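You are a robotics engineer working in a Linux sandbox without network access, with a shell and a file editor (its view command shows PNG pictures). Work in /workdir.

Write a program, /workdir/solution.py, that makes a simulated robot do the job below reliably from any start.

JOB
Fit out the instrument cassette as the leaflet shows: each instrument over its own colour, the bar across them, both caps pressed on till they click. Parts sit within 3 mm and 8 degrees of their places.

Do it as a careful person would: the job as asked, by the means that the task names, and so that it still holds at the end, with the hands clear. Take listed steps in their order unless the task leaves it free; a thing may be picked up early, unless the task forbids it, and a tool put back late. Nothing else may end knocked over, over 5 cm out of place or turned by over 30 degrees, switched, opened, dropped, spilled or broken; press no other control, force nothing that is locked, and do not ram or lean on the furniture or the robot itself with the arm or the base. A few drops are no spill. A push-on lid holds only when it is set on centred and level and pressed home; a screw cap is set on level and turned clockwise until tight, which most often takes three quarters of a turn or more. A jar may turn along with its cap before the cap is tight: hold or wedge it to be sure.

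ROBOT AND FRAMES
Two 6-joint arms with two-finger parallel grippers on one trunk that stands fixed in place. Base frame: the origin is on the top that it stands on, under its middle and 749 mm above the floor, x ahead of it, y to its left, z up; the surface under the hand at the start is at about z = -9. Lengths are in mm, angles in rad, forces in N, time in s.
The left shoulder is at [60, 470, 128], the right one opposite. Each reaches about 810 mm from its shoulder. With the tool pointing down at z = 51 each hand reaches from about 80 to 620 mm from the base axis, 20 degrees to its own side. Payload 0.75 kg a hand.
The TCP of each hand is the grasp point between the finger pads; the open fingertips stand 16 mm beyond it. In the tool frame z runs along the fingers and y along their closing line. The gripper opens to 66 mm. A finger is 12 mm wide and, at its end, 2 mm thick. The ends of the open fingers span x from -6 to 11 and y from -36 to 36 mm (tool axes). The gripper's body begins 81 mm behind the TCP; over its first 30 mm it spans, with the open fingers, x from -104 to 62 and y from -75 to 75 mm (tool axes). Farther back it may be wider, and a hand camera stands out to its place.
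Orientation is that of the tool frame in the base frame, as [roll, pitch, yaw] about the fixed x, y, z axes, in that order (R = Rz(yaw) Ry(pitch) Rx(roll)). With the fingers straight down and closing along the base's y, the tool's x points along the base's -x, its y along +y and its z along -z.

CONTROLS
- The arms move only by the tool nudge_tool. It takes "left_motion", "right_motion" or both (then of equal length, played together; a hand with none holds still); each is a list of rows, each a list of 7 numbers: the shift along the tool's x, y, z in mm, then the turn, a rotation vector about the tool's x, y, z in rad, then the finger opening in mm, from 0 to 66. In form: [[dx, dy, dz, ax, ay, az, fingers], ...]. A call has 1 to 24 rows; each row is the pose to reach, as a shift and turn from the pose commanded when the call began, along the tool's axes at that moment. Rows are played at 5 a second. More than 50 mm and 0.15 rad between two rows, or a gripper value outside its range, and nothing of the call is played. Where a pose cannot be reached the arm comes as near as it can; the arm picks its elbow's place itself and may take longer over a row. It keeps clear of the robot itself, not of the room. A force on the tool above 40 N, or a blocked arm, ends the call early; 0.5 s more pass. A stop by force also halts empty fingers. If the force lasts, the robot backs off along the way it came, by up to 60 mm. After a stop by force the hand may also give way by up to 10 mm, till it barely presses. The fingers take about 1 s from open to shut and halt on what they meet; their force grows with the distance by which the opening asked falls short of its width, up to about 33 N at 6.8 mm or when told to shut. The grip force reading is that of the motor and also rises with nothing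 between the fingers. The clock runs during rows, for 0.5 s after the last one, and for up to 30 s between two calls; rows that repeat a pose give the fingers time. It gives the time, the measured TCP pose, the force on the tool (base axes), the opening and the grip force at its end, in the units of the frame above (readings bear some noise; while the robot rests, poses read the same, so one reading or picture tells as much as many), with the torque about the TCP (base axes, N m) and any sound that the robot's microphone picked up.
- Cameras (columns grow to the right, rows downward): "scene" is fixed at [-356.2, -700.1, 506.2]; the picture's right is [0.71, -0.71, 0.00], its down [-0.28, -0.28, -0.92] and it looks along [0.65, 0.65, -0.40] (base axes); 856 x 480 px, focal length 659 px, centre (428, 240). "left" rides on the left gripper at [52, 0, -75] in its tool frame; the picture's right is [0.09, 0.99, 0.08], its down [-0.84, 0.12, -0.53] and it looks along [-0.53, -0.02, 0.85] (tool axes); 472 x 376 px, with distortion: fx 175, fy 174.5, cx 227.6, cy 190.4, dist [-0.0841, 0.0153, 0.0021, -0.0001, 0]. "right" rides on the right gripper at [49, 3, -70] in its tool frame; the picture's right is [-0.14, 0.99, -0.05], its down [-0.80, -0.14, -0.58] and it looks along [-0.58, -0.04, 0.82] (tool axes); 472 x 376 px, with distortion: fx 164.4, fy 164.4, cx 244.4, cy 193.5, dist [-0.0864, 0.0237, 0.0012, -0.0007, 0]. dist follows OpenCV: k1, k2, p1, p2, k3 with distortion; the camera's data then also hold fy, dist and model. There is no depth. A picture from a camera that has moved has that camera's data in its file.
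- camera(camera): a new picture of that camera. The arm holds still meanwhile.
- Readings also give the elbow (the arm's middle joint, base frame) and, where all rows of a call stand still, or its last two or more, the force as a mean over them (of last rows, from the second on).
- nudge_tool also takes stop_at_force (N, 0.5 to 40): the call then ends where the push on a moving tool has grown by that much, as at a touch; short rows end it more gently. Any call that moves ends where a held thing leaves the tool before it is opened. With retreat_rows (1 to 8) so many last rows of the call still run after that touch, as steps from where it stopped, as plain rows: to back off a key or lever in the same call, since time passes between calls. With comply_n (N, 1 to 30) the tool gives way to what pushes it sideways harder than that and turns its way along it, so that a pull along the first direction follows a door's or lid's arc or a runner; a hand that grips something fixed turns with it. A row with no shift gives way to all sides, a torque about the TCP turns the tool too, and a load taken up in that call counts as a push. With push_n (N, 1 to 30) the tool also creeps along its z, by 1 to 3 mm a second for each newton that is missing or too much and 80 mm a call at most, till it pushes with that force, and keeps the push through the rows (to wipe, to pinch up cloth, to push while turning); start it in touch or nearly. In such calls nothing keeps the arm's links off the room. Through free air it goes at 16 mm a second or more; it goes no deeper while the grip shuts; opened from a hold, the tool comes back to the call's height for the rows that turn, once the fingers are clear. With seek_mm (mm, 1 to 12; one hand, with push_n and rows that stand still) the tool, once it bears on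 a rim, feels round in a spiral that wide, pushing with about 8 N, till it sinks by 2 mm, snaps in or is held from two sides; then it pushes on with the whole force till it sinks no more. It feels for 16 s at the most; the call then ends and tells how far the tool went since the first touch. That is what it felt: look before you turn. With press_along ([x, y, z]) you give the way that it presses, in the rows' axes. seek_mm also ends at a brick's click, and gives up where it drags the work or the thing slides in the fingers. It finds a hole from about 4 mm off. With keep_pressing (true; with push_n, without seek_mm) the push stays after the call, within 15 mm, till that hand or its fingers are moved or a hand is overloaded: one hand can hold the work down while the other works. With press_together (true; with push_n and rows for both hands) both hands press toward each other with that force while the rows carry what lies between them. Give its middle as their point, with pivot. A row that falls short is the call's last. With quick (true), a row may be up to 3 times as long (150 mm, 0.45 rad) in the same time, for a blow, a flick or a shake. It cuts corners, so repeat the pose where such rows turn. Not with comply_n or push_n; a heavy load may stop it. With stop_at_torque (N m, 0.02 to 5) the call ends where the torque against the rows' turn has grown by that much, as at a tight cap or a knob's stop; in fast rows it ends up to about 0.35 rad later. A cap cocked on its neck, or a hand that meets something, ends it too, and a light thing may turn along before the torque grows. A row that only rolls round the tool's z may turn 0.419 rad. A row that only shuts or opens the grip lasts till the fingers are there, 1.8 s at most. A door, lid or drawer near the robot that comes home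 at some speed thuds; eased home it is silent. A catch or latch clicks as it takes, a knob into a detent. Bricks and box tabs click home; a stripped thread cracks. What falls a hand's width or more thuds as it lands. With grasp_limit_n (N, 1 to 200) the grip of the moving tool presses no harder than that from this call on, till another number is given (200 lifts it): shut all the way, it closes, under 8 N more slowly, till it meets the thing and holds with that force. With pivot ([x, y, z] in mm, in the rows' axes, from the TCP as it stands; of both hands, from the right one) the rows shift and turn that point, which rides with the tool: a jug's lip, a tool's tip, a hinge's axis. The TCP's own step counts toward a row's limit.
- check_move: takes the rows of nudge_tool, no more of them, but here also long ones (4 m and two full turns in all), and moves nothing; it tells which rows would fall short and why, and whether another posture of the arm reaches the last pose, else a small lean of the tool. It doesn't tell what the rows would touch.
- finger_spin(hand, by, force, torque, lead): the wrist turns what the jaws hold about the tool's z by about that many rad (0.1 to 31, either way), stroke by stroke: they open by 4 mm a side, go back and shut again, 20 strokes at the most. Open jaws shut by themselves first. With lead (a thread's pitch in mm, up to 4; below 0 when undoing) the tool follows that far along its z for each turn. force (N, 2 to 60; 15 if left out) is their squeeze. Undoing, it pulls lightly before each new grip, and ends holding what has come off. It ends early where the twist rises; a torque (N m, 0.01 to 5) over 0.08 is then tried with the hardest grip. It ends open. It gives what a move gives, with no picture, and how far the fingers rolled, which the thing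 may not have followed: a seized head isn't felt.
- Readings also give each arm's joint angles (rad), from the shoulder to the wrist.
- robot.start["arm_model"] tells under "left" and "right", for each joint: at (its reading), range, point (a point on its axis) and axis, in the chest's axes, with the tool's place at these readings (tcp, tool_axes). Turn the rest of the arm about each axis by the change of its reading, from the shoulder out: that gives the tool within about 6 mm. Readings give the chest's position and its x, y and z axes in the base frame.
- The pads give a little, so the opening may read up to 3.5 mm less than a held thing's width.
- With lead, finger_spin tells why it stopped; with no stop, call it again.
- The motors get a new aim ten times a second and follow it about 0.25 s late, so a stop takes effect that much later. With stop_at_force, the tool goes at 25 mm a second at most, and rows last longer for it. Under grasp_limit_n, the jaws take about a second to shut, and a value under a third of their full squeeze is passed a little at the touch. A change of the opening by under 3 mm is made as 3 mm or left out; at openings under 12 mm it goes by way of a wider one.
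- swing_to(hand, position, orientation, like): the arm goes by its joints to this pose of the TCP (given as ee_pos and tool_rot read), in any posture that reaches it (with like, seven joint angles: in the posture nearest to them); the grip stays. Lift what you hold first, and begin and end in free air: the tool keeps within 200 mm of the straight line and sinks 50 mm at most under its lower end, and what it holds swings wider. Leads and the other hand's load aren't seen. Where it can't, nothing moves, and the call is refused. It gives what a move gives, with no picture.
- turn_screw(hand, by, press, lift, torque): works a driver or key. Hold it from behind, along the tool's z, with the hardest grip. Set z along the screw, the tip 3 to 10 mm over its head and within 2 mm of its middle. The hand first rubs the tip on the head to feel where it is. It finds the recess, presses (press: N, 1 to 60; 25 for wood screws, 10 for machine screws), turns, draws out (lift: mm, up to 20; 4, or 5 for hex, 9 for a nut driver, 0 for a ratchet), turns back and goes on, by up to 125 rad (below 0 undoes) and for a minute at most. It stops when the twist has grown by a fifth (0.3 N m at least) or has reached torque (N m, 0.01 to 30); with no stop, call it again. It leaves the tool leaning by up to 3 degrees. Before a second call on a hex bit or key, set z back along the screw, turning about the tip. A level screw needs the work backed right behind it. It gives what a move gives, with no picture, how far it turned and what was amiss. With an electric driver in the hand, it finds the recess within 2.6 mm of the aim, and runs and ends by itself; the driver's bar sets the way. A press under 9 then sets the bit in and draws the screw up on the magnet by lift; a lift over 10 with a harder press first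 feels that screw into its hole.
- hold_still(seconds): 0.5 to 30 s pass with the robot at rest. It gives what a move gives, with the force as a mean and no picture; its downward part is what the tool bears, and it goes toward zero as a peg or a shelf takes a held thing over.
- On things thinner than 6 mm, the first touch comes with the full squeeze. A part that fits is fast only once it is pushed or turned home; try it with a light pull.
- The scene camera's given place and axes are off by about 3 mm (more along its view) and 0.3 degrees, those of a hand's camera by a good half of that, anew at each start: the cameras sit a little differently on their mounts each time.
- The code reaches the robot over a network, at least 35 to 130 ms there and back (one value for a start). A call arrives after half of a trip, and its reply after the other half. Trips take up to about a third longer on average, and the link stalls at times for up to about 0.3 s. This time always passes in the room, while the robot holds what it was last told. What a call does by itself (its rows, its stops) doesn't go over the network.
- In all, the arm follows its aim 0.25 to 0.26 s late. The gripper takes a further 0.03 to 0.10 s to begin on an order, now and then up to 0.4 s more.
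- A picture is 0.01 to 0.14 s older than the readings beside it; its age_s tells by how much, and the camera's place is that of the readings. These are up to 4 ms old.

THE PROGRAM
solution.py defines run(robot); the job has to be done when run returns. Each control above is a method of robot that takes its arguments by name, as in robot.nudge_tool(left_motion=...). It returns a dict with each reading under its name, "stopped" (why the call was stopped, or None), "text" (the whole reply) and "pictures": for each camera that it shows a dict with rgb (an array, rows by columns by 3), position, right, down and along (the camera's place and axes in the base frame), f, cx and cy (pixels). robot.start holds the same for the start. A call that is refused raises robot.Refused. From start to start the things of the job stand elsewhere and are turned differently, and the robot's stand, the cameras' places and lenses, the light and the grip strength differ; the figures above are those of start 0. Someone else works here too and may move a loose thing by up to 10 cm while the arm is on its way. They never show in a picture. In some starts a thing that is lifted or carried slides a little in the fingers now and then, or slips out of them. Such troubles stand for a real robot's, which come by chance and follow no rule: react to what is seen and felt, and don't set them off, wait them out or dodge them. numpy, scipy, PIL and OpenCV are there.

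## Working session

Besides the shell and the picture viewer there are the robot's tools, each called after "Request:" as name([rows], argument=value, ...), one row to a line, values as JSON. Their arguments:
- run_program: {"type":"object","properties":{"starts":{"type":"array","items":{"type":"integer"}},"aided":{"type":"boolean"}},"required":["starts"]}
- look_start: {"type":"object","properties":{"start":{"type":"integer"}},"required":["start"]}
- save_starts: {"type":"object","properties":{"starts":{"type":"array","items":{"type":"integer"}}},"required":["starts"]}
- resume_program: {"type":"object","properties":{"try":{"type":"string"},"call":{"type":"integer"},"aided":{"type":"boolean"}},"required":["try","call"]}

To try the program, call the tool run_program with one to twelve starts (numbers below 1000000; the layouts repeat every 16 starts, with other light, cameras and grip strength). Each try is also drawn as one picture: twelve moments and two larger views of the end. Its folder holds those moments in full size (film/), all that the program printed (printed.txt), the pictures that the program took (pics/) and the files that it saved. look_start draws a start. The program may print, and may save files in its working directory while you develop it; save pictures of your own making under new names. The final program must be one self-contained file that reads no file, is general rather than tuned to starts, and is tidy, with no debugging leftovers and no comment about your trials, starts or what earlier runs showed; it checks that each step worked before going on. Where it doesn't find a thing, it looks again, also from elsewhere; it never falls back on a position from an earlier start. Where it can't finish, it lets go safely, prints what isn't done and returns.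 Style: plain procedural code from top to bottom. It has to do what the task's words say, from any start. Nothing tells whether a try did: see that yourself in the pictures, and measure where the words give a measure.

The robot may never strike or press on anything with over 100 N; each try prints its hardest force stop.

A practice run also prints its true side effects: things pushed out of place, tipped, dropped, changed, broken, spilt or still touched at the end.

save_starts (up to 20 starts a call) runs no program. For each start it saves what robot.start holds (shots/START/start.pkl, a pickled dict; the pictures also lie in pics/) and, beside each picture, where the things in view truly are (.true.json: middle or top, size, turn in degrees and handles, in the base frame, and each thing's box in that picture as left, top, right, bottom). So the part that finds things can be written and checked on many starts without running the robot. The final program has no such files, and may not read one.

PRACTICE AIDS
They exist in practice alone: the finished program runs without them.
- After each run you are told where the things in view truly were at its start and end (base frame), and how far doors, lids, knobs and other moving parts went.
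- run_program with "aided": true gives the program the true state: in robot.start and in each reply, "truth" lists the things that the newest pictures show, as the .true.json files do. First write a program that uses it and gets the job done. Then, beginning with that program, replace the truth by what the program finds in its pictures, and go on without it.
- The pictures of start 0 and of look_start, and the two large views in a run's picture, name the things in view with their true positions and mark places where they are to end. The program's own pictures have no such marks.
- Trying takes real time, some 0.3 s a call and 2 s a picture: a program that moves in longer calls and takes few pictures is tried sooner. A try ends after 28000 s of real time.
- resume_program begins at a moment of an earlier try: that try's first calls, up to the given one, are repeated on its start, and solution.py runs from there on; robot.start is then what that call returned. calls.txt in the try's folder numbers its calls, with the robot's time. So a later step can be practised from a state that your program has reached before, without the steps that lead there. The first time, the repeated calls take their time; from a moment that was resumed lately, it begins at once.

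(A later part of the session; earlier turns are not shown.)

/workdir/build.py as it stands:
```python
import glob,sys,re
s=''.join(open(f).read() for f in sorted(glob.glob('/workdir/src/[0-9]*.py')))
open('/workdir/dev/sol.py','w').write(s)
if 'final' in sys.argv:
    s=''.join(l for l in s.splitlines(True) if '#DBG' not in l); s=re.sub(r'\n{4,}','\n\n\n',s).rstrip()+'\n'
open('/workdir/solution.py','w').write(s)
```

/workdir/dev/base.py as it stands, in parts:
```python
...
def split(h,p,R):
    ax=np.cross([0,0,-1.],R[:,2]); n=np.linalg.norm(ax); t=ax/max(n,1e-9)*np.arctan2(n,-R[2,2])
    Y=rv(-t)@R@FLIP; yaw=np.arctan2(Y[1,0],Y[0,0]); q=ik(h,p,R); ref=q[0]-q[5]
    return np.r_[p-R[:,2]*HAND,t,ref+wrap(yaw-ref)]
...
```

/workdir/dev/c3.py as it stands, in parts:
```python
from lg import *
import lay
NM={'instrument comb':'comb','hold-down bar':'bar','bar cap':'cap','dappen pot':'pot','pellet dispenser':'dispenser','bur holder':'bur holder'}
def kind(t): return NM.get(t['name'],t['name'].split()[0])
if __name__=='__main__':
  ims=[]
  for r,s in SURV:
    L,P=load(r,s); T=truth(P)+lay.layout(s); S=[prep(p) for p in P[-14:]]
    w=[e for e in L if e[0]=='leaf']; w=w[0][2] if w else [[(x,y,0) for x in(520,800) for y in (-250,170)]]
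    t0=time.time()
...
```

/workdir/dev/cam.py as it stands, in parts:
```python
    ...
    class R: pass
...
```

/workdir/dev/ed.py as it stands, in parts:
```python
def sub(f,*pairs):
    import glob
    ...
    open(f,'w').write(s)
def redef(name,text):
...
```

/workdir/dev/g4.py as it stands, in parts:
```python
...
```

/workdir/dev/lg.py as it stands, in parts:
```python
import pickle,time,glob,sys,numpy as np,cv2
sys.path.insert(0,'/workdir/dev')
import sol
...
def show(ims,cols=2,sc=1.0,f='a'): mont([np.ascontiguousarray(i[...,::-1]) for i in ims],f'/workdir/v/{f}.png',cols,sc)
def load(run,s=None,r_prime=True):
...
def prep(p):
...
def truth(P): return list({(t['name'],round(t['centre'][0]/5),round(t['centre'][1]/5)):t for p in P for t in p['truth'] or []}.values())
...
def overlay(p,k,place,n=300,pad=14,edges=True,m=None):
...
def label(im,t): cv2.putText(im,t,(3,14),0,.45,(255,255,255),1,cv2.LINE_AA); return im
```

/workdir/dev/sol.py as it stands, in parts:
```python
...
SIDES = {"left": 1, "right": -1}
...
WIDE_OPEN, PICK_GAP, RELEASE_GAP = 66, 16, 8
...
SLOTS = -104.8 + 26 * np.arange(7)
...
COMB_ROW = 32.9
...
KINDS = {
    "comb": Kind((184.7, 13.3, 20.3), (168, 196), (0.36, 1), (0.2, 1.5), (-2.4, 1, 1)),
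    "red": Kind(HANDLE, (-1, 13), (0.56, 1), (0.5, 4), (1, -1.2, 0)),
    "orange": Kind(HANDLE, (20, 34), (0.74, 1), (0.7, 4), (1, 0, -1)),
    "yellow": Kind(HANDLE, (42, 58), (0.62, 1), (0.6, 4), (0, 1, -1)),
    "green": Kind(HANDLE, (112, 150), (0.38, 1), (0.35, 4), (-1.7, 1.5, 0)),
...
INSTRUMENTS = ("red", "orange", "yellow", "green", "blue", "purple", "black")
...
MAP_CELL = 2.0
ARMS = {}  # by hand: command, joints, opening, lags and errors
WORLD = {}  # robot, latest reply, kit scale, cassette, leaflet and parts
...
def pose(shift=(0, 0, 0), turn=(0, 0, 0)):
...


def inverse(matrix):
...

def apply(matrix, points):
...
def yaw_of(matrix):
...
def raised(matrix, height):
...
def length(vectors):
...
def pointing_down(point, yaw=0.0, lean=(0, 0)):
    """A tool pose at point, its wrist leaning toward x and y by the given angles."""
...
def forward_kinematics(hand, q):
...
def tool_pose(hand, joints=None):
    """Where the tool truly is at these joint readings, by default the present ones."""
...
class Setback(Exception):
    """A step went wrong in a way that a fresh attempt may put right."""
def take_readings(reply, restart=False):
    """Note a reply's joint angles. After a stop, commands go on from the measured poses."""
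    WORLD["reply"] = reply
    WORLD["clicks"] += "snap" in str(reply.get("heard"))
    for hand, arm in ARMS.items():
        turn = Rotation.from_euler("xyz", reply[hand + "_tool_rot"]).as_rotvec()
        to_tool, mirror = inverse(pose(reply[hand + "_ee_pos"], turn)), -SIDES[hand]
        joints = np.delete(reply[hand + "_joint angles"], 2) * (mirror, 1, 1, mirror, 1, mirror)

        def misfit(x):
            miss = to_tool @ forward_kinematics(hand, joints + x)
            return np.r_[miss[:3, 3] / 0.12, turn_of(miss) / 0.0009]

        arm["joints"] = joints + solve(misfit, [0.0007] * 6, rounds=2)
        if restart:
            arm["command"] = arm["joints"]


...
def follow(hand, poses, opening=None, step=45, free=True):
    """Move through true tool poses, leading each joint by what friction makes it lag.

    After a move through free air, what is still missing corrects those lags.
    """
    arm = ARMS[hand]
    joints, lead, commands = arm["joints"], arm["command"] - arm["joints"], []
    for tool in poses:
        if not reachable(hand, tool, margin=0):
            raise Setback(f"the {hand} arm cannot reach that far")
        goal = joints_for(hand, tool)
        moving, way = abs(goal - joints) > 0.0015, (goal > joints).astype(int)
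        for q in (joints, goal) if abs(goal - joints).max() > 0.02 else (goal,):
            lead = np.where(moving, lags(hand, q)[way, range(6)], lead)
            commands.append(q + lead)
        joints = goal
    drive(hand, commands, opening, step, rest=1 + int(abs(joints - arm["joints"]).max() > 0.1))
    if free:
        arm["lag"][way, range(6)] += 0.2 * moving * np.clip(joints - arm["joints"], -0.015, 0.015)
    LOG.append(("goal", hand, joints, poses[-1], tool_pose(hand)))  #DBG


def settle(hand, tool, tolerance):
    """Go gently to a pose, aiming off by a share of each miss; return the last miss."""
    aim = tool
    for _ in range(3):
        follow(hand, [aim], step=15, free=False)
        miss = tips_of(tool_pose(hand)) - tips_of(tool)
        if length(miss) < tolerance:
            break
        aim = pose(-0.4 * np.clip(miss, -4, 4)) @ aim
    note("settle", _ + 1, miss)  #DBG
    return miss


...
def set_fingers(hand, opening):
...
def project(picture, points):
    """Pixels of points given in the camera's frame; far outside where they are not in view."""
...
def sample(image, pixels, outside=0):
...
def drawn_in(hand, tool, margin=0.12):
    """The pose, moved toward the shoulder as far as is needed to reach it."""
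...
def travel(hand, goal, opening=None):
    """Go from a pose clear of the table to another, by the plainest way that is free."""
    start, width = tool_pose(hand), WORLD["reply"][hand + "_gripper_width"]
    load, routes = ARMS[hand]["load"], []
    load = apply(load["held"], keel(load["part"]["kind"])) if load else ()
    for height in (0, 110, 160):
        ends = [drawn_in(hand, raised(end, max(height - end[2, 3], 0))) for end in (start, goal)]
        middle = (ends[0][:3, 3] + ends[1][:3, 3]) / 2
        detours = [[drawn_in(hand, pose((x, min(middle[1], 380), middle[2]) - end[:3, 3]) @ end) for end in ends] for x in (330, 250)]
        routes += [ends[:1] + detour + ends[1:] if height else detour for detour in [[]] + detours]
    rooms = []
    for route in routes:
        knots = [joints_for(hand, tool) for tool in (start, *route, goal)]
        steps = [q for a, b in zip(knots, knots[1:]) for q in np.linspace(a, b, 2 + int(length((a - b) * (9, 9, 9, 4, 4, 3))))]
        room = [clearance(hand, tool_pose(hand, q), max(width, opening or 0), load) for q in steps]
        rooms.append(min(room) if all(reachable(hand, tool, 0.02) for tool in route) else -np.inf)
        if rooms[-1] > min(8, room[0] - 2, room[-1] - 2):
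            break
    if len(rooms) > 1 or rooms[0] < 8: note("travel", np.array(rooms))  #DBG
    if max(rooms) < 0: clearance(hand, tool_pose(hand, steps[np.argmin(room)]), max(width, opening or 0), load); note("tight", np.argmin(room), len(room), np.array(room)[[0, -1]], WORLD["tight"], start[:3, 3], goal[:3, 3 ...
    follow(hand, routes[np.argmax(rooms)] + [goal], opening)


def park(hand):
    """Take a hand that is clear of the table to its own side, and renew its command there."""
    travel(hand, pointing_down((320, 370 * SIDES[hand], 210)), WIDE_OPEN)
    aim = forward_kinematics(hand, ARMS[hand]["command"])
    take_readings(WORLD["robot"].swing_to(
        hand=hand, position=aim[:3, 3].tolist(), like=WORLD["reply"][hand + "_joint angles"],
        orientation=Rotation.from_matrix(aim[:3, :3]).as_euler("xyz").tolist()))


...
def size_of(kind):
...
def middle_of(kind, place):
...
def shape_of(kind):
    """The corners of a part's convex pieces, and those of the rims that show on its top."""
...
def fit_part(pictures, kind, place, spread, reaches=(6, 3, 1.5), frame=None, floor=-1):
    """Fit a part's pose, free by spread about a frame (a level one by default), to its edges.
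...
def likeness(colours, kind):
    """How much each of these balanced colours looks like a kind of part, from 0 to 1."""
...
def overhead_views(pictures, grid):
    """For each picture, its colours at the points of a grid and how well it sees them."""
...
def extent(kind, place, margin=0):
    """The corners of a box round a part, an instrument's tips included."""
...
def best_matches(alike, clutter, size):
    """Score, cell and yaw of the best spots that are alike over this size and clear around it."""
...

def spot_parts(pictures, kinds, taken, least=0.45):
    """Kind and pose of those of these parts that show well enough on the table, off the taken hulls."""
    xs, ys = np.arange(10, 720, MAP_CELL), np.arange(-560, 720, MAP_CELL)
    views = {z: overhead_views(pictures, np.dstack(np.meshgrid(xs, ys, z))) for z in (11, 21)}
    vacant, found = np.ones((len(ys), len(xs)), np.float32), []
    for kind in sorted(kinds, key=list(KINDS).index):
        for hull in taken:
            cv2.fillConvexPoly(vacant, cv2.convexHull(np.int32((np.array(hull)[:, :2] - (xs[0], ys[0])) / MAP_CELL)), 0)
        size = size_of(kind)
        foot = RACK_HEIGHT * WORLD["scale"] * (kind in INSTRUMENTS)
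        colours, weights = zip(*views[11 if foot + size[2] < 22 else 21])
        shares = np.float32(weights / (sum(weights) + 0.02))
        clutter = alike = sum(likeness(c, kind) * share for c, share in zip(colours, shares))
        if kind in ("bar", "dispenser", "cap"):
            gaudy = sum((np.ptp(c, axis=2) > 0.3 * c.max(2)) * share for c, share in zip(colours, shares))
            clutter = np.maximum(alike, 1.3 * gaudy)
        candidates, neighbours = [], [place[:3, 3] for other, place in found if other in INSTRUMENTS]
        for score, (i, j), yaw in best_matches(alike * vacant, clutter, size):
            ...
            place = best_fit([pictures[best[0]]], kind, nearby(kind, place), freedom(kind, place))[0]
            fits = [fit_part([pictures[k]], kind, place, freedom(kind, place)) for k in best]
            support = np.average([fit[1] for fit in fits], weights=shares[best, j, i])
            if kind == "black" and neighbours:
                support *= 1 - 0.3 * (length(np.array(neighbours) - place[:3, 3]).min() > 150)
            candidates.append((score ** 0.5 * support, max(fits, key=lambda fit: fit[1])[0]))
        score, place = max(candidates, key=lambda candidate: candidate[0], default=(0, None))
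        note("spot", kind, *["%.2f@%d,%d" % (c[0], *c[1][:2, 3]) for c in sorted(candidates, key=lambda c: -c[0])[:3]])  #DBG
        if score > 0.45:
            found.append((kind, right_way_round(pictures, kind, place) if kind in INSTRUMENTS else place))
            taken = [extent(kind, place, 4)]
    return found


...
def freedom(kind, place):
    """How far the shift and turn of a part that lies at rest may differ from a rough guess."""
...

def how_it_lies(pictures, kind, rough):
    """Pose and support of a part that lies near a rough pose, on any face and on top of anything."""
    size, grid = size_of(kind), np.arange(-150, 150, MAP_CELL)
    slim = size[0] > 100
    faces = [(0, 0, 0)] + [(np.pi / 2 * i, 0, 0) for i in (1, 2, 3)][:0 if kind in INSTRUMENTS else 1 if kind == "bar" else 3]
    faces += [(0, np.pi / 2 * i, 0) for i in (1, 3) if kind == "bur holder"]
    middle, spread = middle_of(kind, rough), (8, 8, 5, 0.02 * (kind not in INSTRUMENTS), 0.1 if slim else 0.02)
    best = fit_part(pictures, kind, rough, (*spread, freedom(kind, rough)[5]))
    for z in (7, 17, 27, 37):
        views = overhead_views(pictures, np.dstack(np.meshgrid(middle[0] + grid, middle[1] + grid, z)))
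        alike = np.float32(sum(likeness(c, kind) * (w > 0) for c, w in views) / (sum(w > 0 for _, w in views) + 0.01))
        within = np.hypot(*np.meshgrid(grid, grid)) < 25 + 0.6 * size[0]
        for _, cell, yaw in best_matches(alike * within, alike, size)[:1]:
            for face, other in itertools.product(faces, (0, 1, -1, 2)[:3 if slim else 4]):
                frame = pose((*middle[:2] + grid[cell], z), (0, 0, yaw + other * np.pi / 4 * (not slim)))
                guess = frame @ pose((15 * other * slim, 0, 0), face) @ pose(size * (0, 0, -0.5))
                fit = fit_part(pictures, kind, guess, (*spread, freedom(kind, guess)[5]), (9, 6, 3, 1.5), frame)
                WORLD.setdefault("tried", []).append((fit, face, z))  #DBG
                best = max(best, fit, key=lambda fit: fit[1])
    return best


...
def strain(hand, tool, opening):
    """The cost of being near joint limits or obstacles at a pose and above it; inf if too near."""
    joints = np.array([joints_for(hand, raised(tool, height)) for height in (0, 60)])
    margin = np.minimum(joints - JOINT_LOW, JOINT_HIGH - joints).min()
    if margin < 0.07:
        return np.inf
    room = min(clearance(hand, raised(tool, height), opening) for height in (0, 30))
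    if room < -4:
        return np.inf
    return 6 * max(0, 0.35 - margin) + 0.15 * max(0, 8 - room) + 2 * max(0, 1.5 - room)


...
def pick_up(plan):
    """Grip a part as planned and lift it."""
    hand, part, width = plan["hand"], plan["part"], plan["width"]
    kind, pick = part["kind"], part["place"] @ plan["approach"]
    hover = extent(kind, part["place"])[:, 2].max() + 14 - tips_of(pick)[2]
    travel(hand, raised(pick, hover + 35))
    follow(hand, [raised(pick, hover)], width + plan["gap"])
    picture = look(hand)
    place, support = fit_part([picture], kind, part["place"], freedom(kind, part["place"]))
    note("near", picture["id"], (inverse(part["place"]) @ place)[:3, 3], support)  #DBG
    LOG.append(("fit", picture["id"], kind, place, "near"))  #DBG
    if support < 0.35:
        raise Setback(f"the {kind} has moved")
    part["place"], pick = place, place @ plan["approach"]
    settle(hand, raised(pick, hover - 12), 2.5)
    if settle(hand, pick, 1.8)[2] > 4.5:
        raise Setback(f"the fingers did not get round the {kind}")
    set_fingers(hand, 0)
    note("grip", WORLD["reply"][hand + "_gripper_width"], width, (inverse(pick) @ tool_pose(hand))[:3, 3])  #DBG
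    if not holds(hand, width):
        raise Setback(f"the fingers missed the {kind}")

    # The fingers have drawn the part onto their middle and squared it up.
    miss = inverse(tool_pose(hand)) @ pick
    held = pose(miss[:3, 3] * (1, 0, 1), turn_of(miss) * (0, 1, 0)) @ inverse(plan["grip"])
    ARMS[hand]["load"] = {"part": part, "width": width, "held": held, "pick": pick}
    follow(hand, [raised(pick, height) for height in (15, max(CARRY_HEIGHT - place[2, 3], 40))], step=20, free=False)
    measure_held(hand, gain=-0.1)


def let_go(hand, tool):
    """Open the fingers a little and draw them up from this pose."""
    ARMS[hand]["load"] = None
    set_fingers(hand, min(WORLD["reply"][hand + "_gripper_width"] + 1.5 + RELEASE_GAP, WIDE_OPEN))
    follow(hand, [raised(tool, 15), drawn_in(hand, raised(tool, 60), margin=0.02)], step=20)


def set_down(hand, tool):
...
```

```bash
cd /workdir && cp -r src dev/src_023 && python3 - <<'E'
import sys; sys.path.insert(0,'/workdir/dev')
from ed import *
# --- renew the command after a stop
sub('20','''    """Note a reply's joint angles. After a stop, commands go on from the measured poses."""''','''    """Note a reply's joint angles. After a stop, commands go on from about the measured poses."""''',
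'''            arm["command"] = arm["joints"]
''','''            arm.update(command=arm["joints"], adrift=True)


def renew_command(hand):
    """Command the present pose outright, so that further moves start from a known command."""
    aim = forward_kinematics(hand, ARMS[hand]["command"])
    take_readings(WORLD["robot"].swing_to(
        hand=hand, position=aim[:3, 3].tolist(), like=WORLD["reply"][hand + "_joint angles"],
        orientation=Rotation.from_matrix(aim[:3, :3]).as_euler("xyz").tolist()))
    ARMS[hand]["adrift"] = False
''',
'''    if free:
''','''    if free and not arm["adrift"]:
''',
'''        if length(miss) < tolerance:
''','''        if length(miss) < tolerance or miss[2] > 8:
''')
redef('park','''
def park(hand):
    """Take a hand that is clear of the table to its own side."""
    travel(hand, pointing_down((320, 370 * SIDES[hand], 210)), WIDE_OPEN)
    renew_command(hand)
''')
sub('50','''    start, width = tool_pose(hand), WORLD''','''    if ARMS[hand]["adrift"]:
        renew_command(hand)
    start, width = tool_pose(hand), WORLD''')
# --- strain heights, first settle
sub('65','for height in (0, 30))','for height in (0, 8, 16, 30))')
sub('70','''    settle(hand, raised(pick, hover - 12), 2.5)
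    if settle(hand, pick, 1.8)[2] > 4.5:
        raise Setback(f"the fingers did not get round the {kind}")
''','''    for height, tolerance in ((hover - 12, 2.5), (0, 1.8)):
        if settle(hand, raised(pick, height), tolerance)[2] > 2.5 * tolerance:
            raise Setback(f"the fingers did not get round the {kind}")
''')
redef('let_go','''
def let_go(hand, tool):
    """Open the fingers a little and draw them back and up from this pose."""
    ARMS[hand]["load"], back = None, tool @ pose((0, 0, -15))
    set_fingers(hand, min(WORLD["reply"][hand + "_gripper_width"] + 1.5 + RELEASE_GAP, WIDE_OPEN))
    follow(hand, [drawn_in(hand, raised(back, height), margin=0.02) for height in (0, 48)], step=20)
''')
E
grep -n "def kind" -A8 dev/c3.py; grep -h "lies\|SETBACK" runs/023_start*/notes.txt | wc -l; cd dev; python3 g4.py 23 3 | grep -v '!' ; python3 g4.py 23 6 | grep -v '!'
```

```text
4:def kind(t): return NM.get(t['name'],t['name'].split()[0])
5-if __name__=='__main__':
6-  ims=[]
7-  for r,s in SURV:
8-    L,P=load(r,s); T=truth(P)+lay.layout(s); S=[prep(p) for p in P[-14:]]
9-    w=[e for e in L if e[0]=='leaf']; w=w[0][2] if w else [[(x,y,0) for x in(520,800) for y in (-250,170)]]
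10-    t0=time.time()
11-    F=spot_parts(S,list(KINDS)+['comb','cap'],(10,-560),(720,720),list(w)+[apply(WORLD['cassette'],box((300,190,40)))])
12-    print(s,'%.1fs'%(time.time()-t0),len(F),'err',[round(min([length(p[:2,3]-t['centre'][:2]) for t in T if kind(t)==k] or [-1])) for k,p in F])
129
40 comb [ 300 -371   10] tilt0 s0.58 | true ([51, 5, -5], 0)
55 comb [ 354 -365   10] tilt1 s1. | true ([-2, 1, -5], 0)
69 comb [ 353 -368   10] tilt0 s0.02 | true ([13, 315, 10], 104)
87 comb [367 -54  25] tilt87 s0.83 | true ([-1, 1, -5], 104)
95 comb [166  80  11] tilt1 s0.98 | true ([-1, 1, -6], 0)
103 comb [278  39  33] tilt97 s0.61 | true ([19, 16, -11], 98)
111 comb [ 160 -311   10] tilt0 s1. | true ([-1, 2, -5], 0)
127 red [362 281  20] tilt9 s0.49 | true ([-1, -10, -20], 180)
131 red [361 270   6] tilt0 s0.99 | true ([0, 1, -6], 180)
155 yell [333 234  24] tilt17 s0.99 | true ([-2, 1, -5], 145)
195 blac [282 346  21] tilt2 s0.32 | true ([123, -23, -21], 33)
199 blac [406 323   5] tilt0 s0.99 | true ([-1, 0, -5], 33)
215 disp [ 394 -183   19] tilt0 s0.04 | true ([-3, 153, -3], 90)
219 disp [355 -53  15] tilt74 s0.6 | true ([36, 23, 1], 90)
227 bur  [ 182 -225   11] tilt89 s0.94 | true ([1, -6, -6], 90)
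235 bur  [139  60  11] tilt91 s0.89 | true ([4, -2, -6], 90)
243 bur  [212  81  14] tilt0 s0.95 | true ([-1, 1, 1], 0)
258 pot [ 178 -137   18] tilt0 s0.02 | true ([123, 123, -5], 90)
276 pot [302 -15  20] tilt90 s0.92 | true ([-1, 1, -7], 90)
284 bar [ 405 -199    2] tilt17 s0.8 | true ([-2, -1, -2], 0)
291 bar [ 405 -199    4] tilt16 s0.72 | true ([-2, -1, -4], 0)
298 bar [ 405 -199    3] tilt16 s0.72 | true ([-2, -1, -3], 0)
305 bar [ 405 -199    3] tilt16 s0.72 | true ([-2, -1, -3], 0)
312 bar [ 405 -199    3] tilt18 s0.74 | true ([-2, -1, -3], 0)
319 bar [ 405 -199    3] tilt17 s0.71 | true ([-2, -1, -3], 0)
326 bar [ 405 -199    3] tilt16 s0.75 | true ([-2, -1, -3], 0)
333 bar [ 405 -199    3] tilt18 s0.71 | true ([-2, -1, -3], 0)
340 bar [ 405 -199    3] tilt18 s0.74 | true ([-2, -1, -3], 0)
349 cap [226 218   8] tilt0 s0.04 | true ([78, 15, -6], 0)
353 cap [305 232   7] tilt1 s0.93 | true ([-1, 1, -5], 0)
361 cap [300 200  38] tilt85 s0.51 | true ([135, 159, -34], 90)
368 cap [302 187  10] tilt94 s0.67 | true ([133, 172, -6], 90)
375 cap [299 197  19] tilt1 s0.56 | true ([136, 162, -15], 90)
382 cap [303 188   7] tilt111 s0.63 | true ([132, 171, -3], 90)
389 cap [307 190   7] tilt161 s0.57 | true ([128, 169, -3], 90)
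397 cap [522  32  32] tilt99 s0.32 | true ([-102, -39, -24], 90)
415 cap [437 359  10] tilt90 s0.88 | true ([-2, 0, -6], 90)
423 cap [184 -18   7] tilt0 s0.96 | true ([-1, 1, -5], 0)
40 comb [ 511 -245   18] tilt4 s0.93 | true ([-4, -1, -6], 5)
56 comb [ 191 -256   12] tilt2 s0.02 | true ([87, 132, -7], 0)
60 comb [ 282 -123   11] tilt0 s0.93 | true ([-4, -1, -6], 0)
76 red [361 332  22] tilt8 s0.01 | true ([4, -109, -22], 0)
80 red [370 224   7] tilt0 s0.94 | true ([-5, -1, -7], 0)
87 red [370 224   6] tilt0 s0.99 | true ([-5, -1, -6], 0)
94 red [370 224   6] tilt0 s0.98 | true ([-5, -1, -6], 0)
101 red [370 224   6] tilt0 s0.99 | true ([-5, -1, -6], 0)
129 yell [357 252  12] tilt6 s0.04 | true ([-27, -130, 11], 16)
133 yell [335 123  29] tilt11 s0.98 | true ([-5, -1, -6], 16)
188 purp [372 367  19] tilt0 s0.99 | true ([-6, -1, -6], 0)
213 blac [406 306  22] tilt1 s0.46 | true ([-28, -202, 2], 30)
217 blac [383 106  28] tilt0 s0.83 | true ([-5, -2, -5], 30)
230 blac [362  -1  19] tilt0 s0.69 | true ([-5, -1, -7], 0)
249 blac [362  -3  20] tilt0 s0.69 | true ([-5, -1, -5], 60)
256 blac [360  -9  19] tilt1 s0.67 | true ([-5, 0, -6], 60)
272 disp [ 439 -161   13] tilt87 s0.91 | true ([-4, -1, -6], 90)
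280 disp [ 160 -203   16] tilt0 s0.96 | true ([-4, -1, -6], 0)
295 bur  [163  11  12] tilt2 s0. | true ([68, -41, -7], 90)
299 bur  [229 -27  10] tilt92 s0.82 | true ([2, -3, -6], 90)
307 bur  [ 226 -141   11] tilt89 s0.88 | true ([0, -6, -7], 90)
313 bur  [ 226 -141   10] tilt89 s0.86 | true ([0, -6, -6], 90)
321 bur  [ 242 -161   13] tilt0 s0.93 | true ([-4, -1, 0], 0)
336 pot [145 -98  16] tilt179 s0.86 | true ([-4, -2, -6], 180)
342 pot [145 -98  16] tilt179 s0.88 | true ([-4, -2, -6], 180)
350 pot [206 -75  15] tilt90 s0.96 | true ([-4, -1, -6], 90)
358 pot [198 -76  16] tilt0 s0.91 | true ([-4, -2, -6], 0)
373 bar [ 402 -206    8] tilt87 s0.88 | true ([-4, -1, -6], 90)
381 bar [178 -22  -2] tilt26 s0.58 | true ([-11, -2, 4], 90)
388 bar [177 -25   9] tilt4 s0.54 | true ([-7, 1, -8], 90)
395 bar [184 -22  -4] tilt20 s0.59 | true ([-12, -2, 5], 90)
402 bar [181 -24   9] tilt5 s0.58 | true ([-7, 0, -7], 90)
409 bar [186 -22  -3] tilt21 s0.59 | true ([-11, -2, 5], 90)
416 bar [187 -22  -2] tilt20 s0.58 | true ([-11, -2, 4], 90)
423 bar [187 -22  -2] tilt28 s0.6 | true ([-11, -2, 3], 90)
430 bar [194 -22  -3] tilt21 s0.6 | true ([-11, -2, 4], 90)
```

```bash
cd /workdir && python3 - <<'E'
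import sys; sys.path.insert(0,'/workdir/dev')
from ed import *
redef('how_it_lies','''
def lowest_point(kind, place):
    return apply(place, np.vstack(shape_of(kind)[0]))[:, 2].min()


def how_it_lies(pictures, kind, rough, taken):
    """Pose and support of a part near a rough pose but off the taken hulls, on any face and on top of anything."""
    size, slim = size_of(kind), KINDS[kind].size[0] > 100
    xs, ys = middle_of(kind, rough)[:2, None] + np.arange(-190, 190, MAP_CELL)
    faces = [(np.pi / 2 * i, 0, 0) for i in range(1 if kind in INSTRUMENTS else 2 if kind == "bar" else 4)]
    faces += [(0, np.pi / 2 * i, 0) for i in (1, 3) if kind == "bur holder"]
    changes = [pose((x, 0, 0)) for x in (0, 15, -15)] if slim else [pose(turn=(0, 0, np.pi / 4 * i)) for i in range(4)]
    guesses, fits = [rough], []
    for z in (7, 17, 27, 37):
        views = overhead_views(pictures, np.dstack(np.meshgrid(xs, ys, z)))
        alike = np.float32(sum(likeness(c, kind) * (w > 0) for c, w in views) / (sum(w > 0 for _, w in views) + 0.01))
        for _, (i, j), yaw in best_matches(alike * vacancy(xs, ys, taken), alike, size)[:2]:
            guesses += [pose((xs[i], ys[j], z), (0, 0, yaw)) @ change @ pose(turn=face) @ pose(size * (0, 0, -0.5))
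                        for change in changes for face in faces]
    for guess in guesses:
        gap, spread, reaches = lowest_point(kind, guess), freedom(kind, guess), (9, 6, 3, 1.5)
        if gap < 6:
            fits.append((*fit_part(pictures, kind, raised(guess, -gap), spread, reaches), 0.06))
        if gap > 0:
            spread = 8, 8, 5, 0.02 * (kind not in (*INSTRUMENTS, "bar")), 0.1 if slim else 0.02, spread[5]
            frame = pose(middle_of(kind, guess), (0, 0, yaw_of(guess)))
            place, support = fit_part(pictures, kind, guess, spread, reaches, frame)
            fits.append((place, support * (lowest_point(kind, place) > -3), 0))
    WORLD["tried"] = fits  #DBG
    return max(fits, key=lambda fit: fit[1] + fit[2])[:2]
''')
sub('60','''def spot_parts(''','''def vacancy(xs, ys, taken):
    """A map over this grid that is 0 under the taken hulls and 1 elsewhere."""
    vacant = np.ones((len(ys), len(xs)), np.float32)
    for hull in taken:
        cv2.fillConvexPoly(vacant, cv2.convexHull(np.int32((np.array(hull)[:, :2] - (xs[0], ys[0])) / MAP_CELL)), 0)
    return vacant


def spot_parts(''',
'''    vacant, found = np.ones((len(ys), len(xs)), np.float32), []
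''','''    found = []
''',
'''        for hull in taken:
            cv2.fillConvexPoly(vacant, cv2.convexHull(np.int32((np.array(hull)[:, :2] - (xs[0], ys[0])) / MAP_CELL)), 0)
        size = size_of(kind)
''','''        size, vacant = size_of(kind), vacancy(xs, ys, taken + [extent(*part, 4) for part in found])
''',
'''        if score > 0.45:''','''        if score > least:''',
'''            taken = [extent(kind, place, 4)]
''','',
'taken, least=0.45)','taken, least)')
E
python3 build.py; cd dev; cat > h3.py <<'E'
# offline how_it_lies: h3.py run start [ids]
from lg import *
from c3 import kind
L,P=load(int(sys.argv[1]),sys.argv[2]); last=None; ids=list(map(int,sys.argv[3:]))
T0=truth(P[:36]); tz=np.median([t['centre'][2]-10.15*WORLD['scale'] for t in T0 if kind(t)=='comb'])
for e in L:
    if e[0]=='note' and e[2].startswith('lies'): last=e
    if e[0]=='fit' and e[4]=='lies' and last:
        old=last[2].split()[-1]; last=None
        if ids and e[1] not in ids: continue
        k=e[2]; pics=[prep(p) for p in P[e[1]:e[1]+4]]; t0=time.time()
        TT=[t for p in pics for t in p['truth'] if kind(t)==k]
        twins=[extent(k,WORLD['cassette']@pose(np.multiply((SLOTS[3],COMB_ROW,0),WORLD['scale'])),6)] if k=='comb' and e[1]>=(100 if sys.argv[2]=='3' else 50) and sys.argv[1]=='23' else []
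        place,s=how_it_lies(pics,k,e[5],twins); c=middle_of(k,place)
        t=min(TT,key=lambda t:length(c[:2]-t['centre'][:2])) if TT else None
        print(e[1],k[:4],'d%d'%length((c-middle_of(k,e[5]))[:2]),'z%d'%c[2],'tilt%d'%np.degrees(np.arccos(np.clip(place[2,2],-1,1))),'s%.2f'%s,'was',old,'|',t and ((np.subtract(t['centre'],(0,0,tz))-c).round().astype(int).tolist(),int(t['tilt'])),'%.0fs'%(time.time()-t0),flush=True)
E
(python3 h3.py 23 3 40 55 69 87 103 127 155 195 215 219 227 235 243 258 276 284 291 349 361 368 382 397 415 > /tmp/o3 2>&1 &) ; python3 h3.py 23 6 40 56 76 129 133 188 213 217 230 249 272 295 299 307 321 336 350 373 381 388 395 > /tmp/o6 2>&1; sleep 20; cat /tmp/o3 /tmp/o6
```

```text
40 comb d184 z10 tilt0 s0.99 was 0.58 | ([-1, 2, 0], 0) 6s
55 comb d27 z10 tilt0 s0.99 was 1. | ([-2, 1, 0], 0) 5s
69 comb d1 z10 tilt0 s0.02 was 0.02 | ([12, 315, 15], 104) 0s
87 comb d135 z15 tilt1 s0.94 was 0.83 | ([-1, 1, -1], 0) 10s
103 comb d135 z27 tilt98 s0.83 was 0.61 | ([-2, 1, -1], 98) 11s
127 red d116 z5 tilt0 s0.97 was 0.49 | ([0, 1, -1], 180) 1s
155 yell d93 z24 tilt17 s0.99 was 0.99 | ([-2, 1, 0], 145) 1s
195 blac d126 z5 tilt0 s0.98 was 0.32 | ([-2, 1, 0], 33) 2s
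215 disp d154 z24 tilt82 s0.63 was 0.04 | ([-1, -1, -3], 90) 7s
219 disp d53 z21 tilt90 s0.68 was 0.6 | ([-1, 1, 0], 90) 7s
227 bur  d25 z10 tilt89 s0.92 was 0.94 | ([1, -5, 0], 90) 5s
235 bur  d29 z10 tilt91 s0.89 was 0.89 | ([4, -2, -1], 90) 4s
243 bur  d7 z13 tilt179 s0.95 was 0.95 | ([-1, 1, 6], 0) 4s
258 pot d172 z19 tilt92 s0.91 was 0.02 | ([-1, 1, -1], 90) 5s
276 pot d1 z19 tilt90 s0.92 was 0.92 | ([-1, 1, -1], 90) 6s
284 bar d79 z5 tilt0 s0.92 was 0.8 | ([-1, 1, 0], 0) 5s
291 bar d5 z5 tilt0 s0.70 was 0.72 | ([-2, 0, 0], 0) 6s
349 cap d79 z7 tilt0 s0.89 was 0.04 | ([-1, 1, 0], 0) 5s
361 cap d183 z10 tilt89 s0.87 was 0.51 | ([-1, 0, -1], 90) 4s
368 cap d205 z9 tilt89 s0.80 was 0.67 | ([-2, 0, -1], 90) 4s
382 cap d239 z16 tilt4 s0.80 was 0.63 | ([12, -7, -10], 0) 5s
397 cap d134 z12 tilt86 s0.74 was 0.32 | ([53, -82, 0], 90) 5s
415 cap d0 z9 tilt90 s0.88 was 0.88 | ([-2, 0, -1], 90) 5s
40 comb d56 z17 tilt4 s0.94 was 0.93 | ([-4, -1, -1], 5) 8s
56 comb d161 z9 tilt0 s0.94 was 0.02 | ([-4, -1, 0], 0) 10s
76 red d109 z5 tilt0 s0.93 was 0.01 | ([-5, -1, -1], 0) 2s
129 yell d136 z29 tilt12 s0.86 was 0.04 | ([-5, -1, -1], 16) 1s
133 yell d13 z29 tilt11 s0.98 was 0.98 | ([-5, -1, 0], 16) 2s
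188 purp d2 z18 tilt0 s0.99 was 0.99 | ([-6, -1, -1], 0) 1s
213 blac d187 z27 tilt1 s0.86 was 0.46 | ([-6, 0, 1], 30) 2s
217 blac d75 z28 tilt0 s0.82 was 0.83 | ([-5, -2, 0], 30) 2s
230 blac d6 z19 tilt0 s0.69 was 0.69 | ([-5, -1, -1], 0) 2s
249 blac d2 z20 tilt0 s0.69 was 0.69 | ([-5, -1, 1], 60) 2s
272 disp d32 z12 tilt89 s0.85 was 0.91 | ([-4, -1, 0], 90) 7s
295 bur  d76 z10 tilt89 s0.87 was 0. | ([2, -3, 0], 90) 8s
299 bur  d2 z10 tilt89 s0.80 was 0.82 | ([2, -3, 0], 90) 4s
307 bur  d23 z11 tilt89 s0.88 was 0.88 | ([0, -6, -1], 90) 4s
321 bur  d2 z13 tilt0 s0.92 was 0.93 | ([-4, -1, 5], 0) 4s
336 pot d34 z15 tilt180 s0.85 was 0.86 | ([-4, -2, 1], 180) 6s
350 pot d7 z13 tilt89 s0.95 was 0.96 | ([-4, -1, 0], 90) 5s
373 bar d11 z7 tilt89 s0.89 was 0.88 | ([-4, -1, -1], 90) 6s
381 bar d5 z5 tilt0 s0.52 was 0.58 | ([-8, -1, 1], 90) 6s
388 bar d3 z8 tilt0 s0.53 was 0.54 | ([-7, 0, -2], 90) 5s
395 bar d13 z5 tilt0 s0.53 was 0.59 | ([-9, -1, 1], 90) 5s
```

```bash
cd /workdir/dev; cat > h4.py <<'E'
from lg import *
from c3 import kind
ims=[]
for a in sys.argv[1:]:
    r,s,i=map(int,a.split(':')); L,P=load(r,s); e=[e for e in L if e[0]=='fit' and e[4]=='lies' and e[1]==i][0]; k=e[2]
    pics=[prep(p) for p in P[i:i+4]]; place,sup=how_it_lies(pics,k,e[5],[])
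    print(a,sorted({(round(f[1],2),int(np.degrees(np.arccos(np.clip(f[0][2,2],-1,1)))),f[2]) for f in WORLD['tried']},reverse=True)[:8])
    ims+=[overlay(p,k,place,260,m=380,pad=8) for p in pics]
show(ims,4)
E
python3 h4.py 23:6:381 23:3:291 23:3:415 23:3:219 | sed 's/np.float64//g'
```

```text
23:6:381 [((0.56), 0, 0), ((0.53), 0, 0), ((0.52), 0, 0.06), ((0.5), 89, 0), ((0.49), 89, 0), ((0.49), 2, 0), ((0.48), 0, 0), ((0.47), 132, 0.06)]
23:3:291 [((0.7), 0, 0.06), ((0.69), 0, 0), ((0.68), 0, 0), ((0.62), 17, 0.06), ((0.53), 90, 0.06), ((0.53), 90, 0), ((0.53), 89, 0), ((0.47), 0, 0)]
23:3:415 [((0.89), 90, 0.06), ((0.88), 90, 0), ((0.84), 90, 0), ((0.83), 90, 0.06), ((0.8), 93, 0), ((0.78), 172, 0), ((0.77), 7, 0), ((0.74), 174, 0)]
23:3:219 [((0.68), 90, 0), ((0.62), 96, 0), ((0.6), 176, 0), ((0.6), 93, 0), ((0.59), 91, 0), ((0.58), 98, 0), ((0.57), 176, 0), ((0.57), 94, 0)]
```

View /workdir/v/a.png

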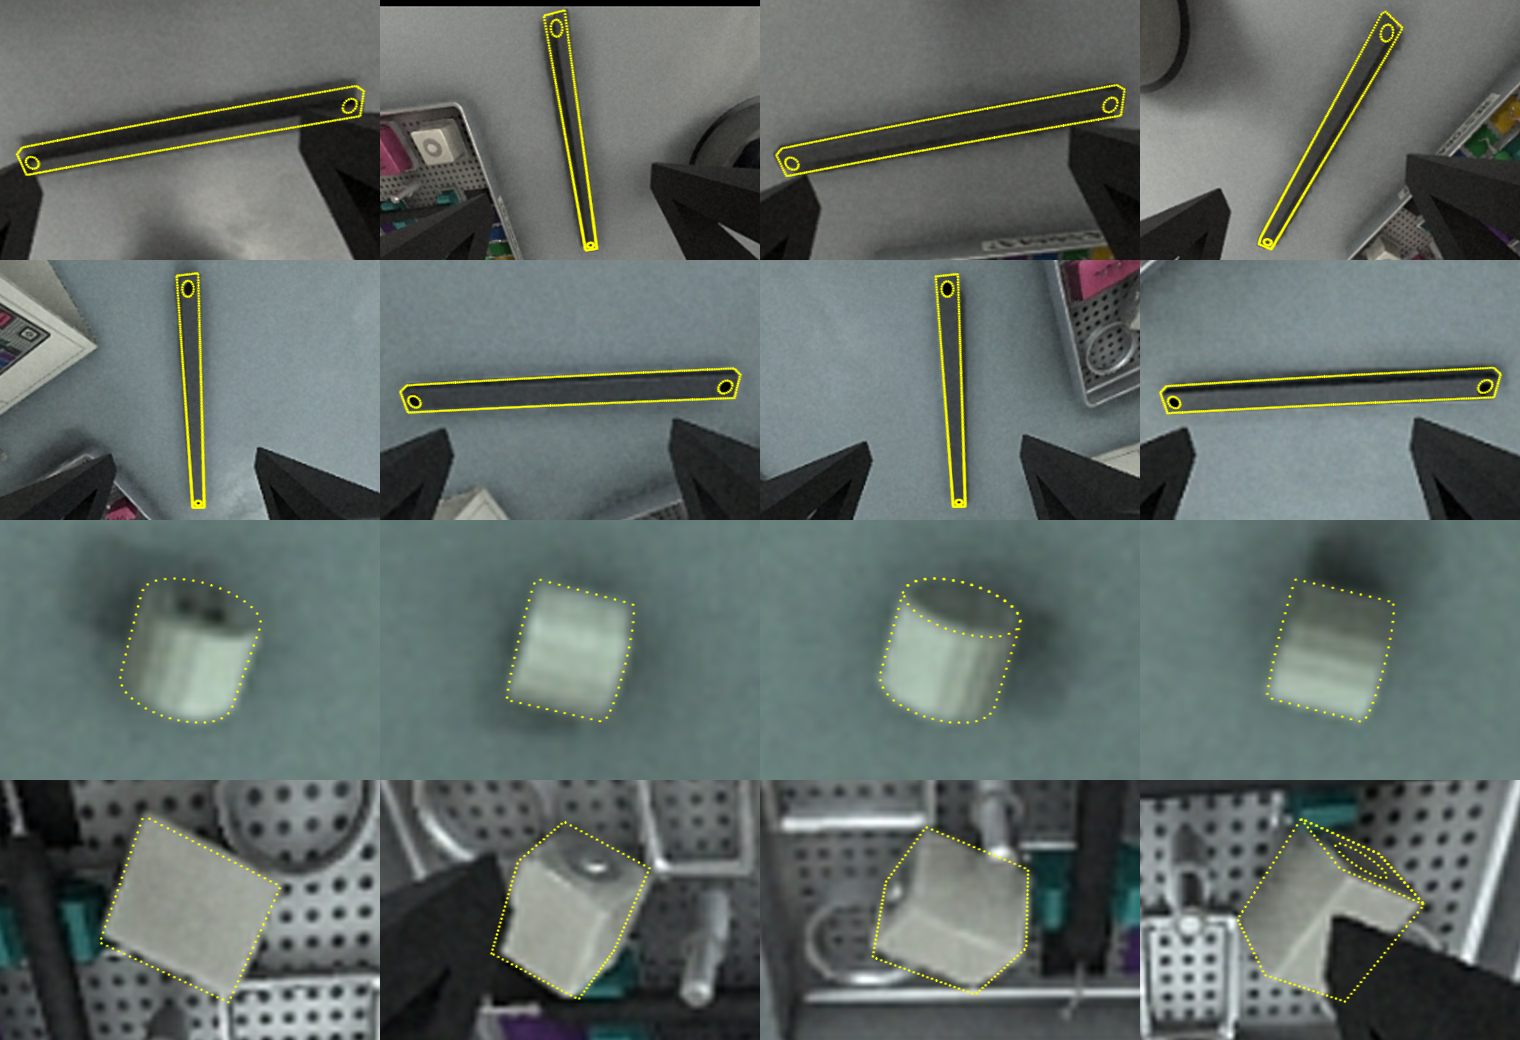

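```bash
cd /workdir/dev; cat > h5.py <<'E'
from lg import *
from c3 import kind
ims=[]; out=[]
for a in sys.argv[1:]:
    r,s,i=map(int,a.split(':')); L,P=load(r,s); e=[e for e in L if e[0]=='fit' and e[4]=='lies' and e[1]==i][0]; k=e[2]
    pics=[prep(p) for p in P[i:i+4]]; place,sup=how_it_lies(pics,k,e[5] if len(e)>5 else e[3],[])
    out.append((a,k,place,pics,WORLD['scale']))
pickle.dump(out,open('lying.pkl','wb'))
E
grep -h lies ../runs/022*/notes.txt | head; grep -l lies ../runs/022*/notes.txt
python3 h5.py 23:3:219 23:3:227 23:3:235 23:3:243 23:3:276 23:3:353 23:3:415 23:3:423 23:6:272 23:6:280 23:6:299 23:6:307 23:6:321 23:6:336 23:6:350 23:6:358 23:6:373 23:6:381 23:3:291
python3 - <<'E'
import sys; sys.path.insert(0,'/workdir/dev')
from lg import *
D=pickle.load(open('lying.pkl','rb')); ims=[]
for a,k,place,pics,sc in D[:16]:
    WORLD['scale']=sc
    for p in pics:
        c=project(p,apply(inverse(p['view']),middle_of(k,place))); z=2.6; A=np.array([[z,0,85-c[0]*z],[0,z,70-c[1]*z]])
        ims.append(label(cv2.warpAffine(p['rgb'],A,(170,140),flags=cv2.INTER_CUBIC),a[3:]))
show(ims,8)
E
```

```text
642 lies 137 [ 298.14 -251.07   -0.46] [0.   0.16 0.99] 0.94
../runs/022_start8/notes.txt
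```

View /workdir/v/a.png

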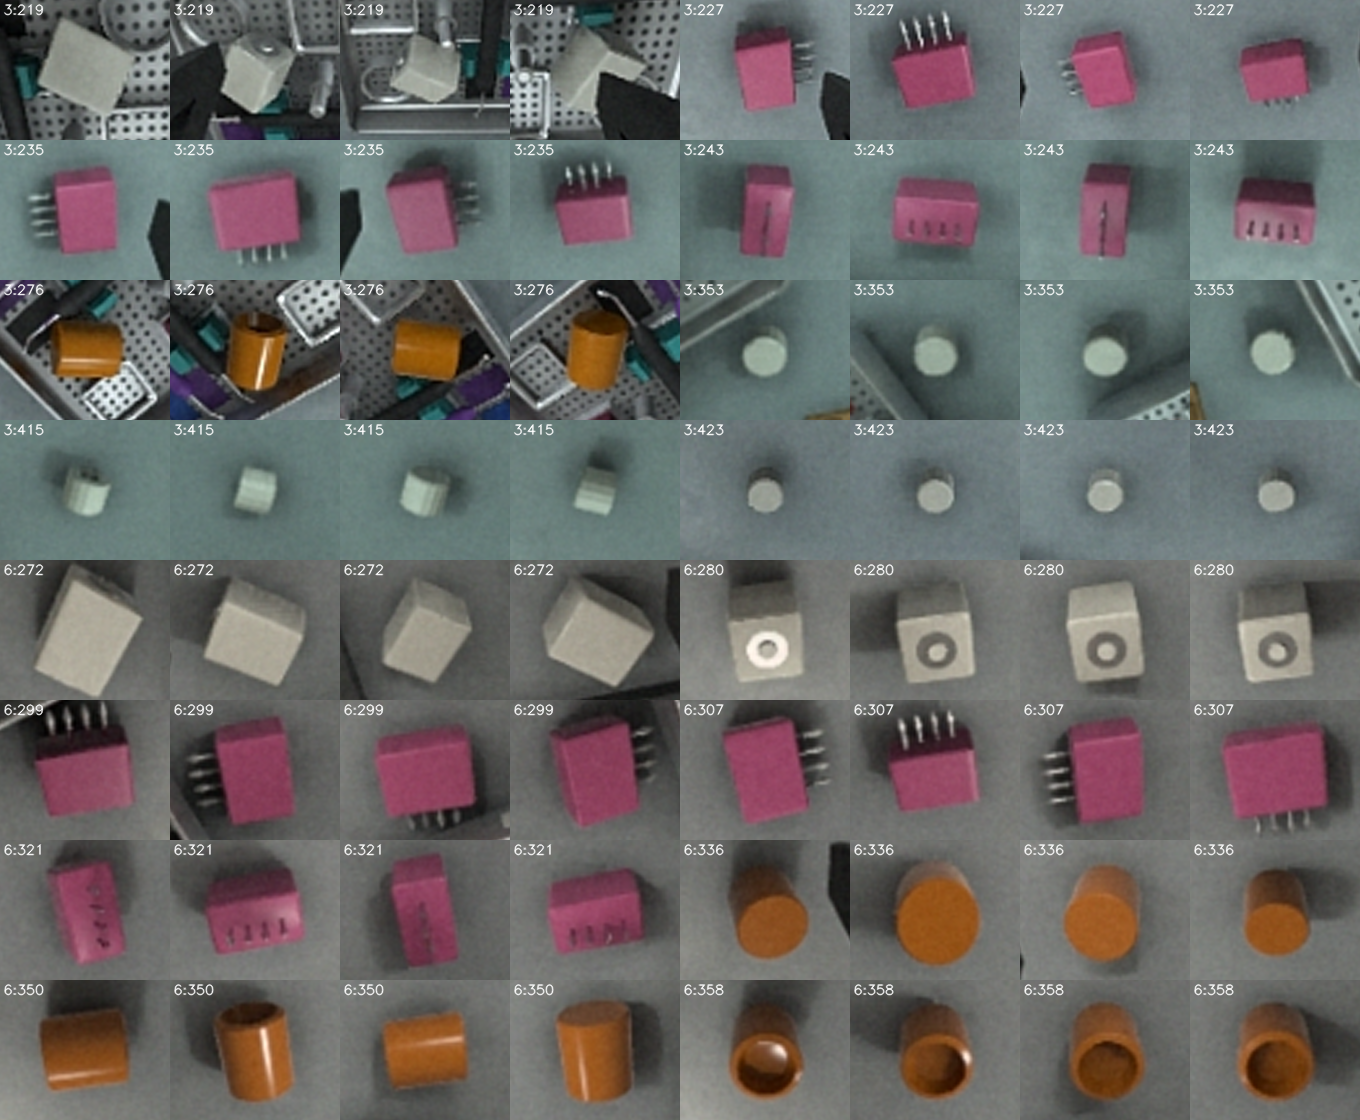

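```bash
cd /workdir/dev; cat > h6.py <<'E'
from lg import *
D=pickle.load(open('lying.pkl','rb'))
def marks(pictures,kind,place):
    size=size_of(kind); centre=size*(0,0,{'cap':0,'bur holder':1.2}.get(kind,1)); out=[]
    for p in pictures:
        eye=apply(inverse(place),p['view'][:3,3])-centre; facing=eye[2]/length(eye)*(-1 if kind=='cap' else 1)
        across=(1,0,0) if kind=='bur holder' else np.cross(eye,(0,0,1))/length(eye[:2])
        px=project(p,apply(inverse(p['view'])@place,centre+np.outer(np.linspace(-.38,.38,21)*size[0],across)))[None]
        if facing+0.5*(kind=='bur holder')>0.2 and sample(p['free'],px).min()>.9:
            l=np.log(np.maximum(sample(p['colour'],px)[0].mean(1),0)+.1); out.append('%.2f(%.1f)'%(np.ptp(l),facing))
    return ' '.join(out)
for a,k,place,pics,sc in D[:16]:
    WORLD['scale']=sc; m=pose(size_of(k)*(0,0,.5))
    turns=[(0,0,0),(np.pi,0,0)]+[(np.pi/2,0,0),(-np.pi/2,0,0),(0,np.pi/2,0),(0,-np.pi/2,0)]*(k=='dispenser')
    print(a,k[:4],'%.1f'%place[2,2],' | '.join(marks(pics,k,place@m@pose(turn=t)@inverse(m)) for t in turns))
E
python3 h6.py
```

```text
23:3:219 disp -0.0 0.31(0.2) | 0.96(0.5) 0.80(0.3) |  | 0.15(1.0) 0.06(0.6) | 0.17(0.7) 0.18(0.5) | 
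23:3:227 bur  0.0 0.76(-0.1) 1.42(0.3) | 0.14(-0.1) 0.08(0.1) 0.26(0.5)
23:3:235 bur  -0.0 1.00(-0.0) 0.65(0.1) 1.01(0.4) | 0.09(-0.1) 0.22(0.2)
23:3:243 bur  1.0 0.25(0.9) 0.31(0.9) 0.53(0.9) 0.50(0.9) | 
23:3:276 pot -0.0 1.12(0.4) | 0.33(0.4)
23:3:353 cap 1.0  | 0.06(0.9) 0.07(0.9) 0.06(0.9) 0.05(1.0)
23:3:415 cap -0.0 0.71(0.4) | 0.17(0.4)
23:3:423 cap 1.0  | 0.09(0.9) 0.05(0.9) 0.06(0.9) 0.10(0.9)
23:6:272 disp 0.0  | 0.12(0.4) 0.28(0.3) | 0.05(1.0) 0.07(0.9) 0.04(0.8) 0.08(0.9) |  | 0.17(0.4) 0.41(0.2) | 
23:6:280 disp 1.0 0.46(0.9) 0.65(0.9) 0.62(0.9) 0.68(0.9) |  | 0.10(0.4) | 0.10(0.4) | 0.19(0.4) | 0.12(0.4)
23:6:299 bur  0.0 2.36(0.4) 1.73(-0.1) | 0.13(-0.1) 0.15(0.3) 0.25(0.2)
23:6:307 bur  -0.0 1.00(-0.2) 1.30(0.4) 1.54(-0.0) | 0.13(-0.0) 0.08(-0.2) 0.14(0.2)
23:6:321 bur  1.0 0.68(0.9) 0.62(0.9) 0.31(0.9) 0.43(0.9) | 
23:6:336 pot -1.0  | 0.08(0.9) 0.06(1.0) 0.06(0.9) 0.07(0.8)
23:6:350 pot 0.0 0.38(0.4) | 0.11(0.3)
23:6:358 pot 1.0 0.67(0.9) 0.86(0.9) 0.34(0.9) 0.72(0.9) | 
```

```bash
cd /workdir/dev; python3 - <<'E'
import sys; sys.path.insert(0,'/workdir/dev')
from lg import *
D=pickle.load(open('lying.pkl','rb')); ims=[]
for a,k,place,pics,sc in D[16:18]:
    WORLD['scale']=sc
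    for p in pics:
        e=project(p,apply(inverse(p['view'])@place,[(-125,0,6),(125,0,6)])); d=(e[1]-e[0])@(1,1j); z=700/d; R=np.array([[z.real,-z.imag],[z.imag,z.real]]); A=np.c_[R,(350,60)-R@e.mean(0)]
        ims.append(label(np.clip((cv2.warpAffine(p['rgb'],A,(700,120),flags=cv2.INTER_CUBIC)/255.)**.6*290,0,255).astype(np.uint8),a[3:]))
show(ims,2)
E
```

```text
(no output)
```

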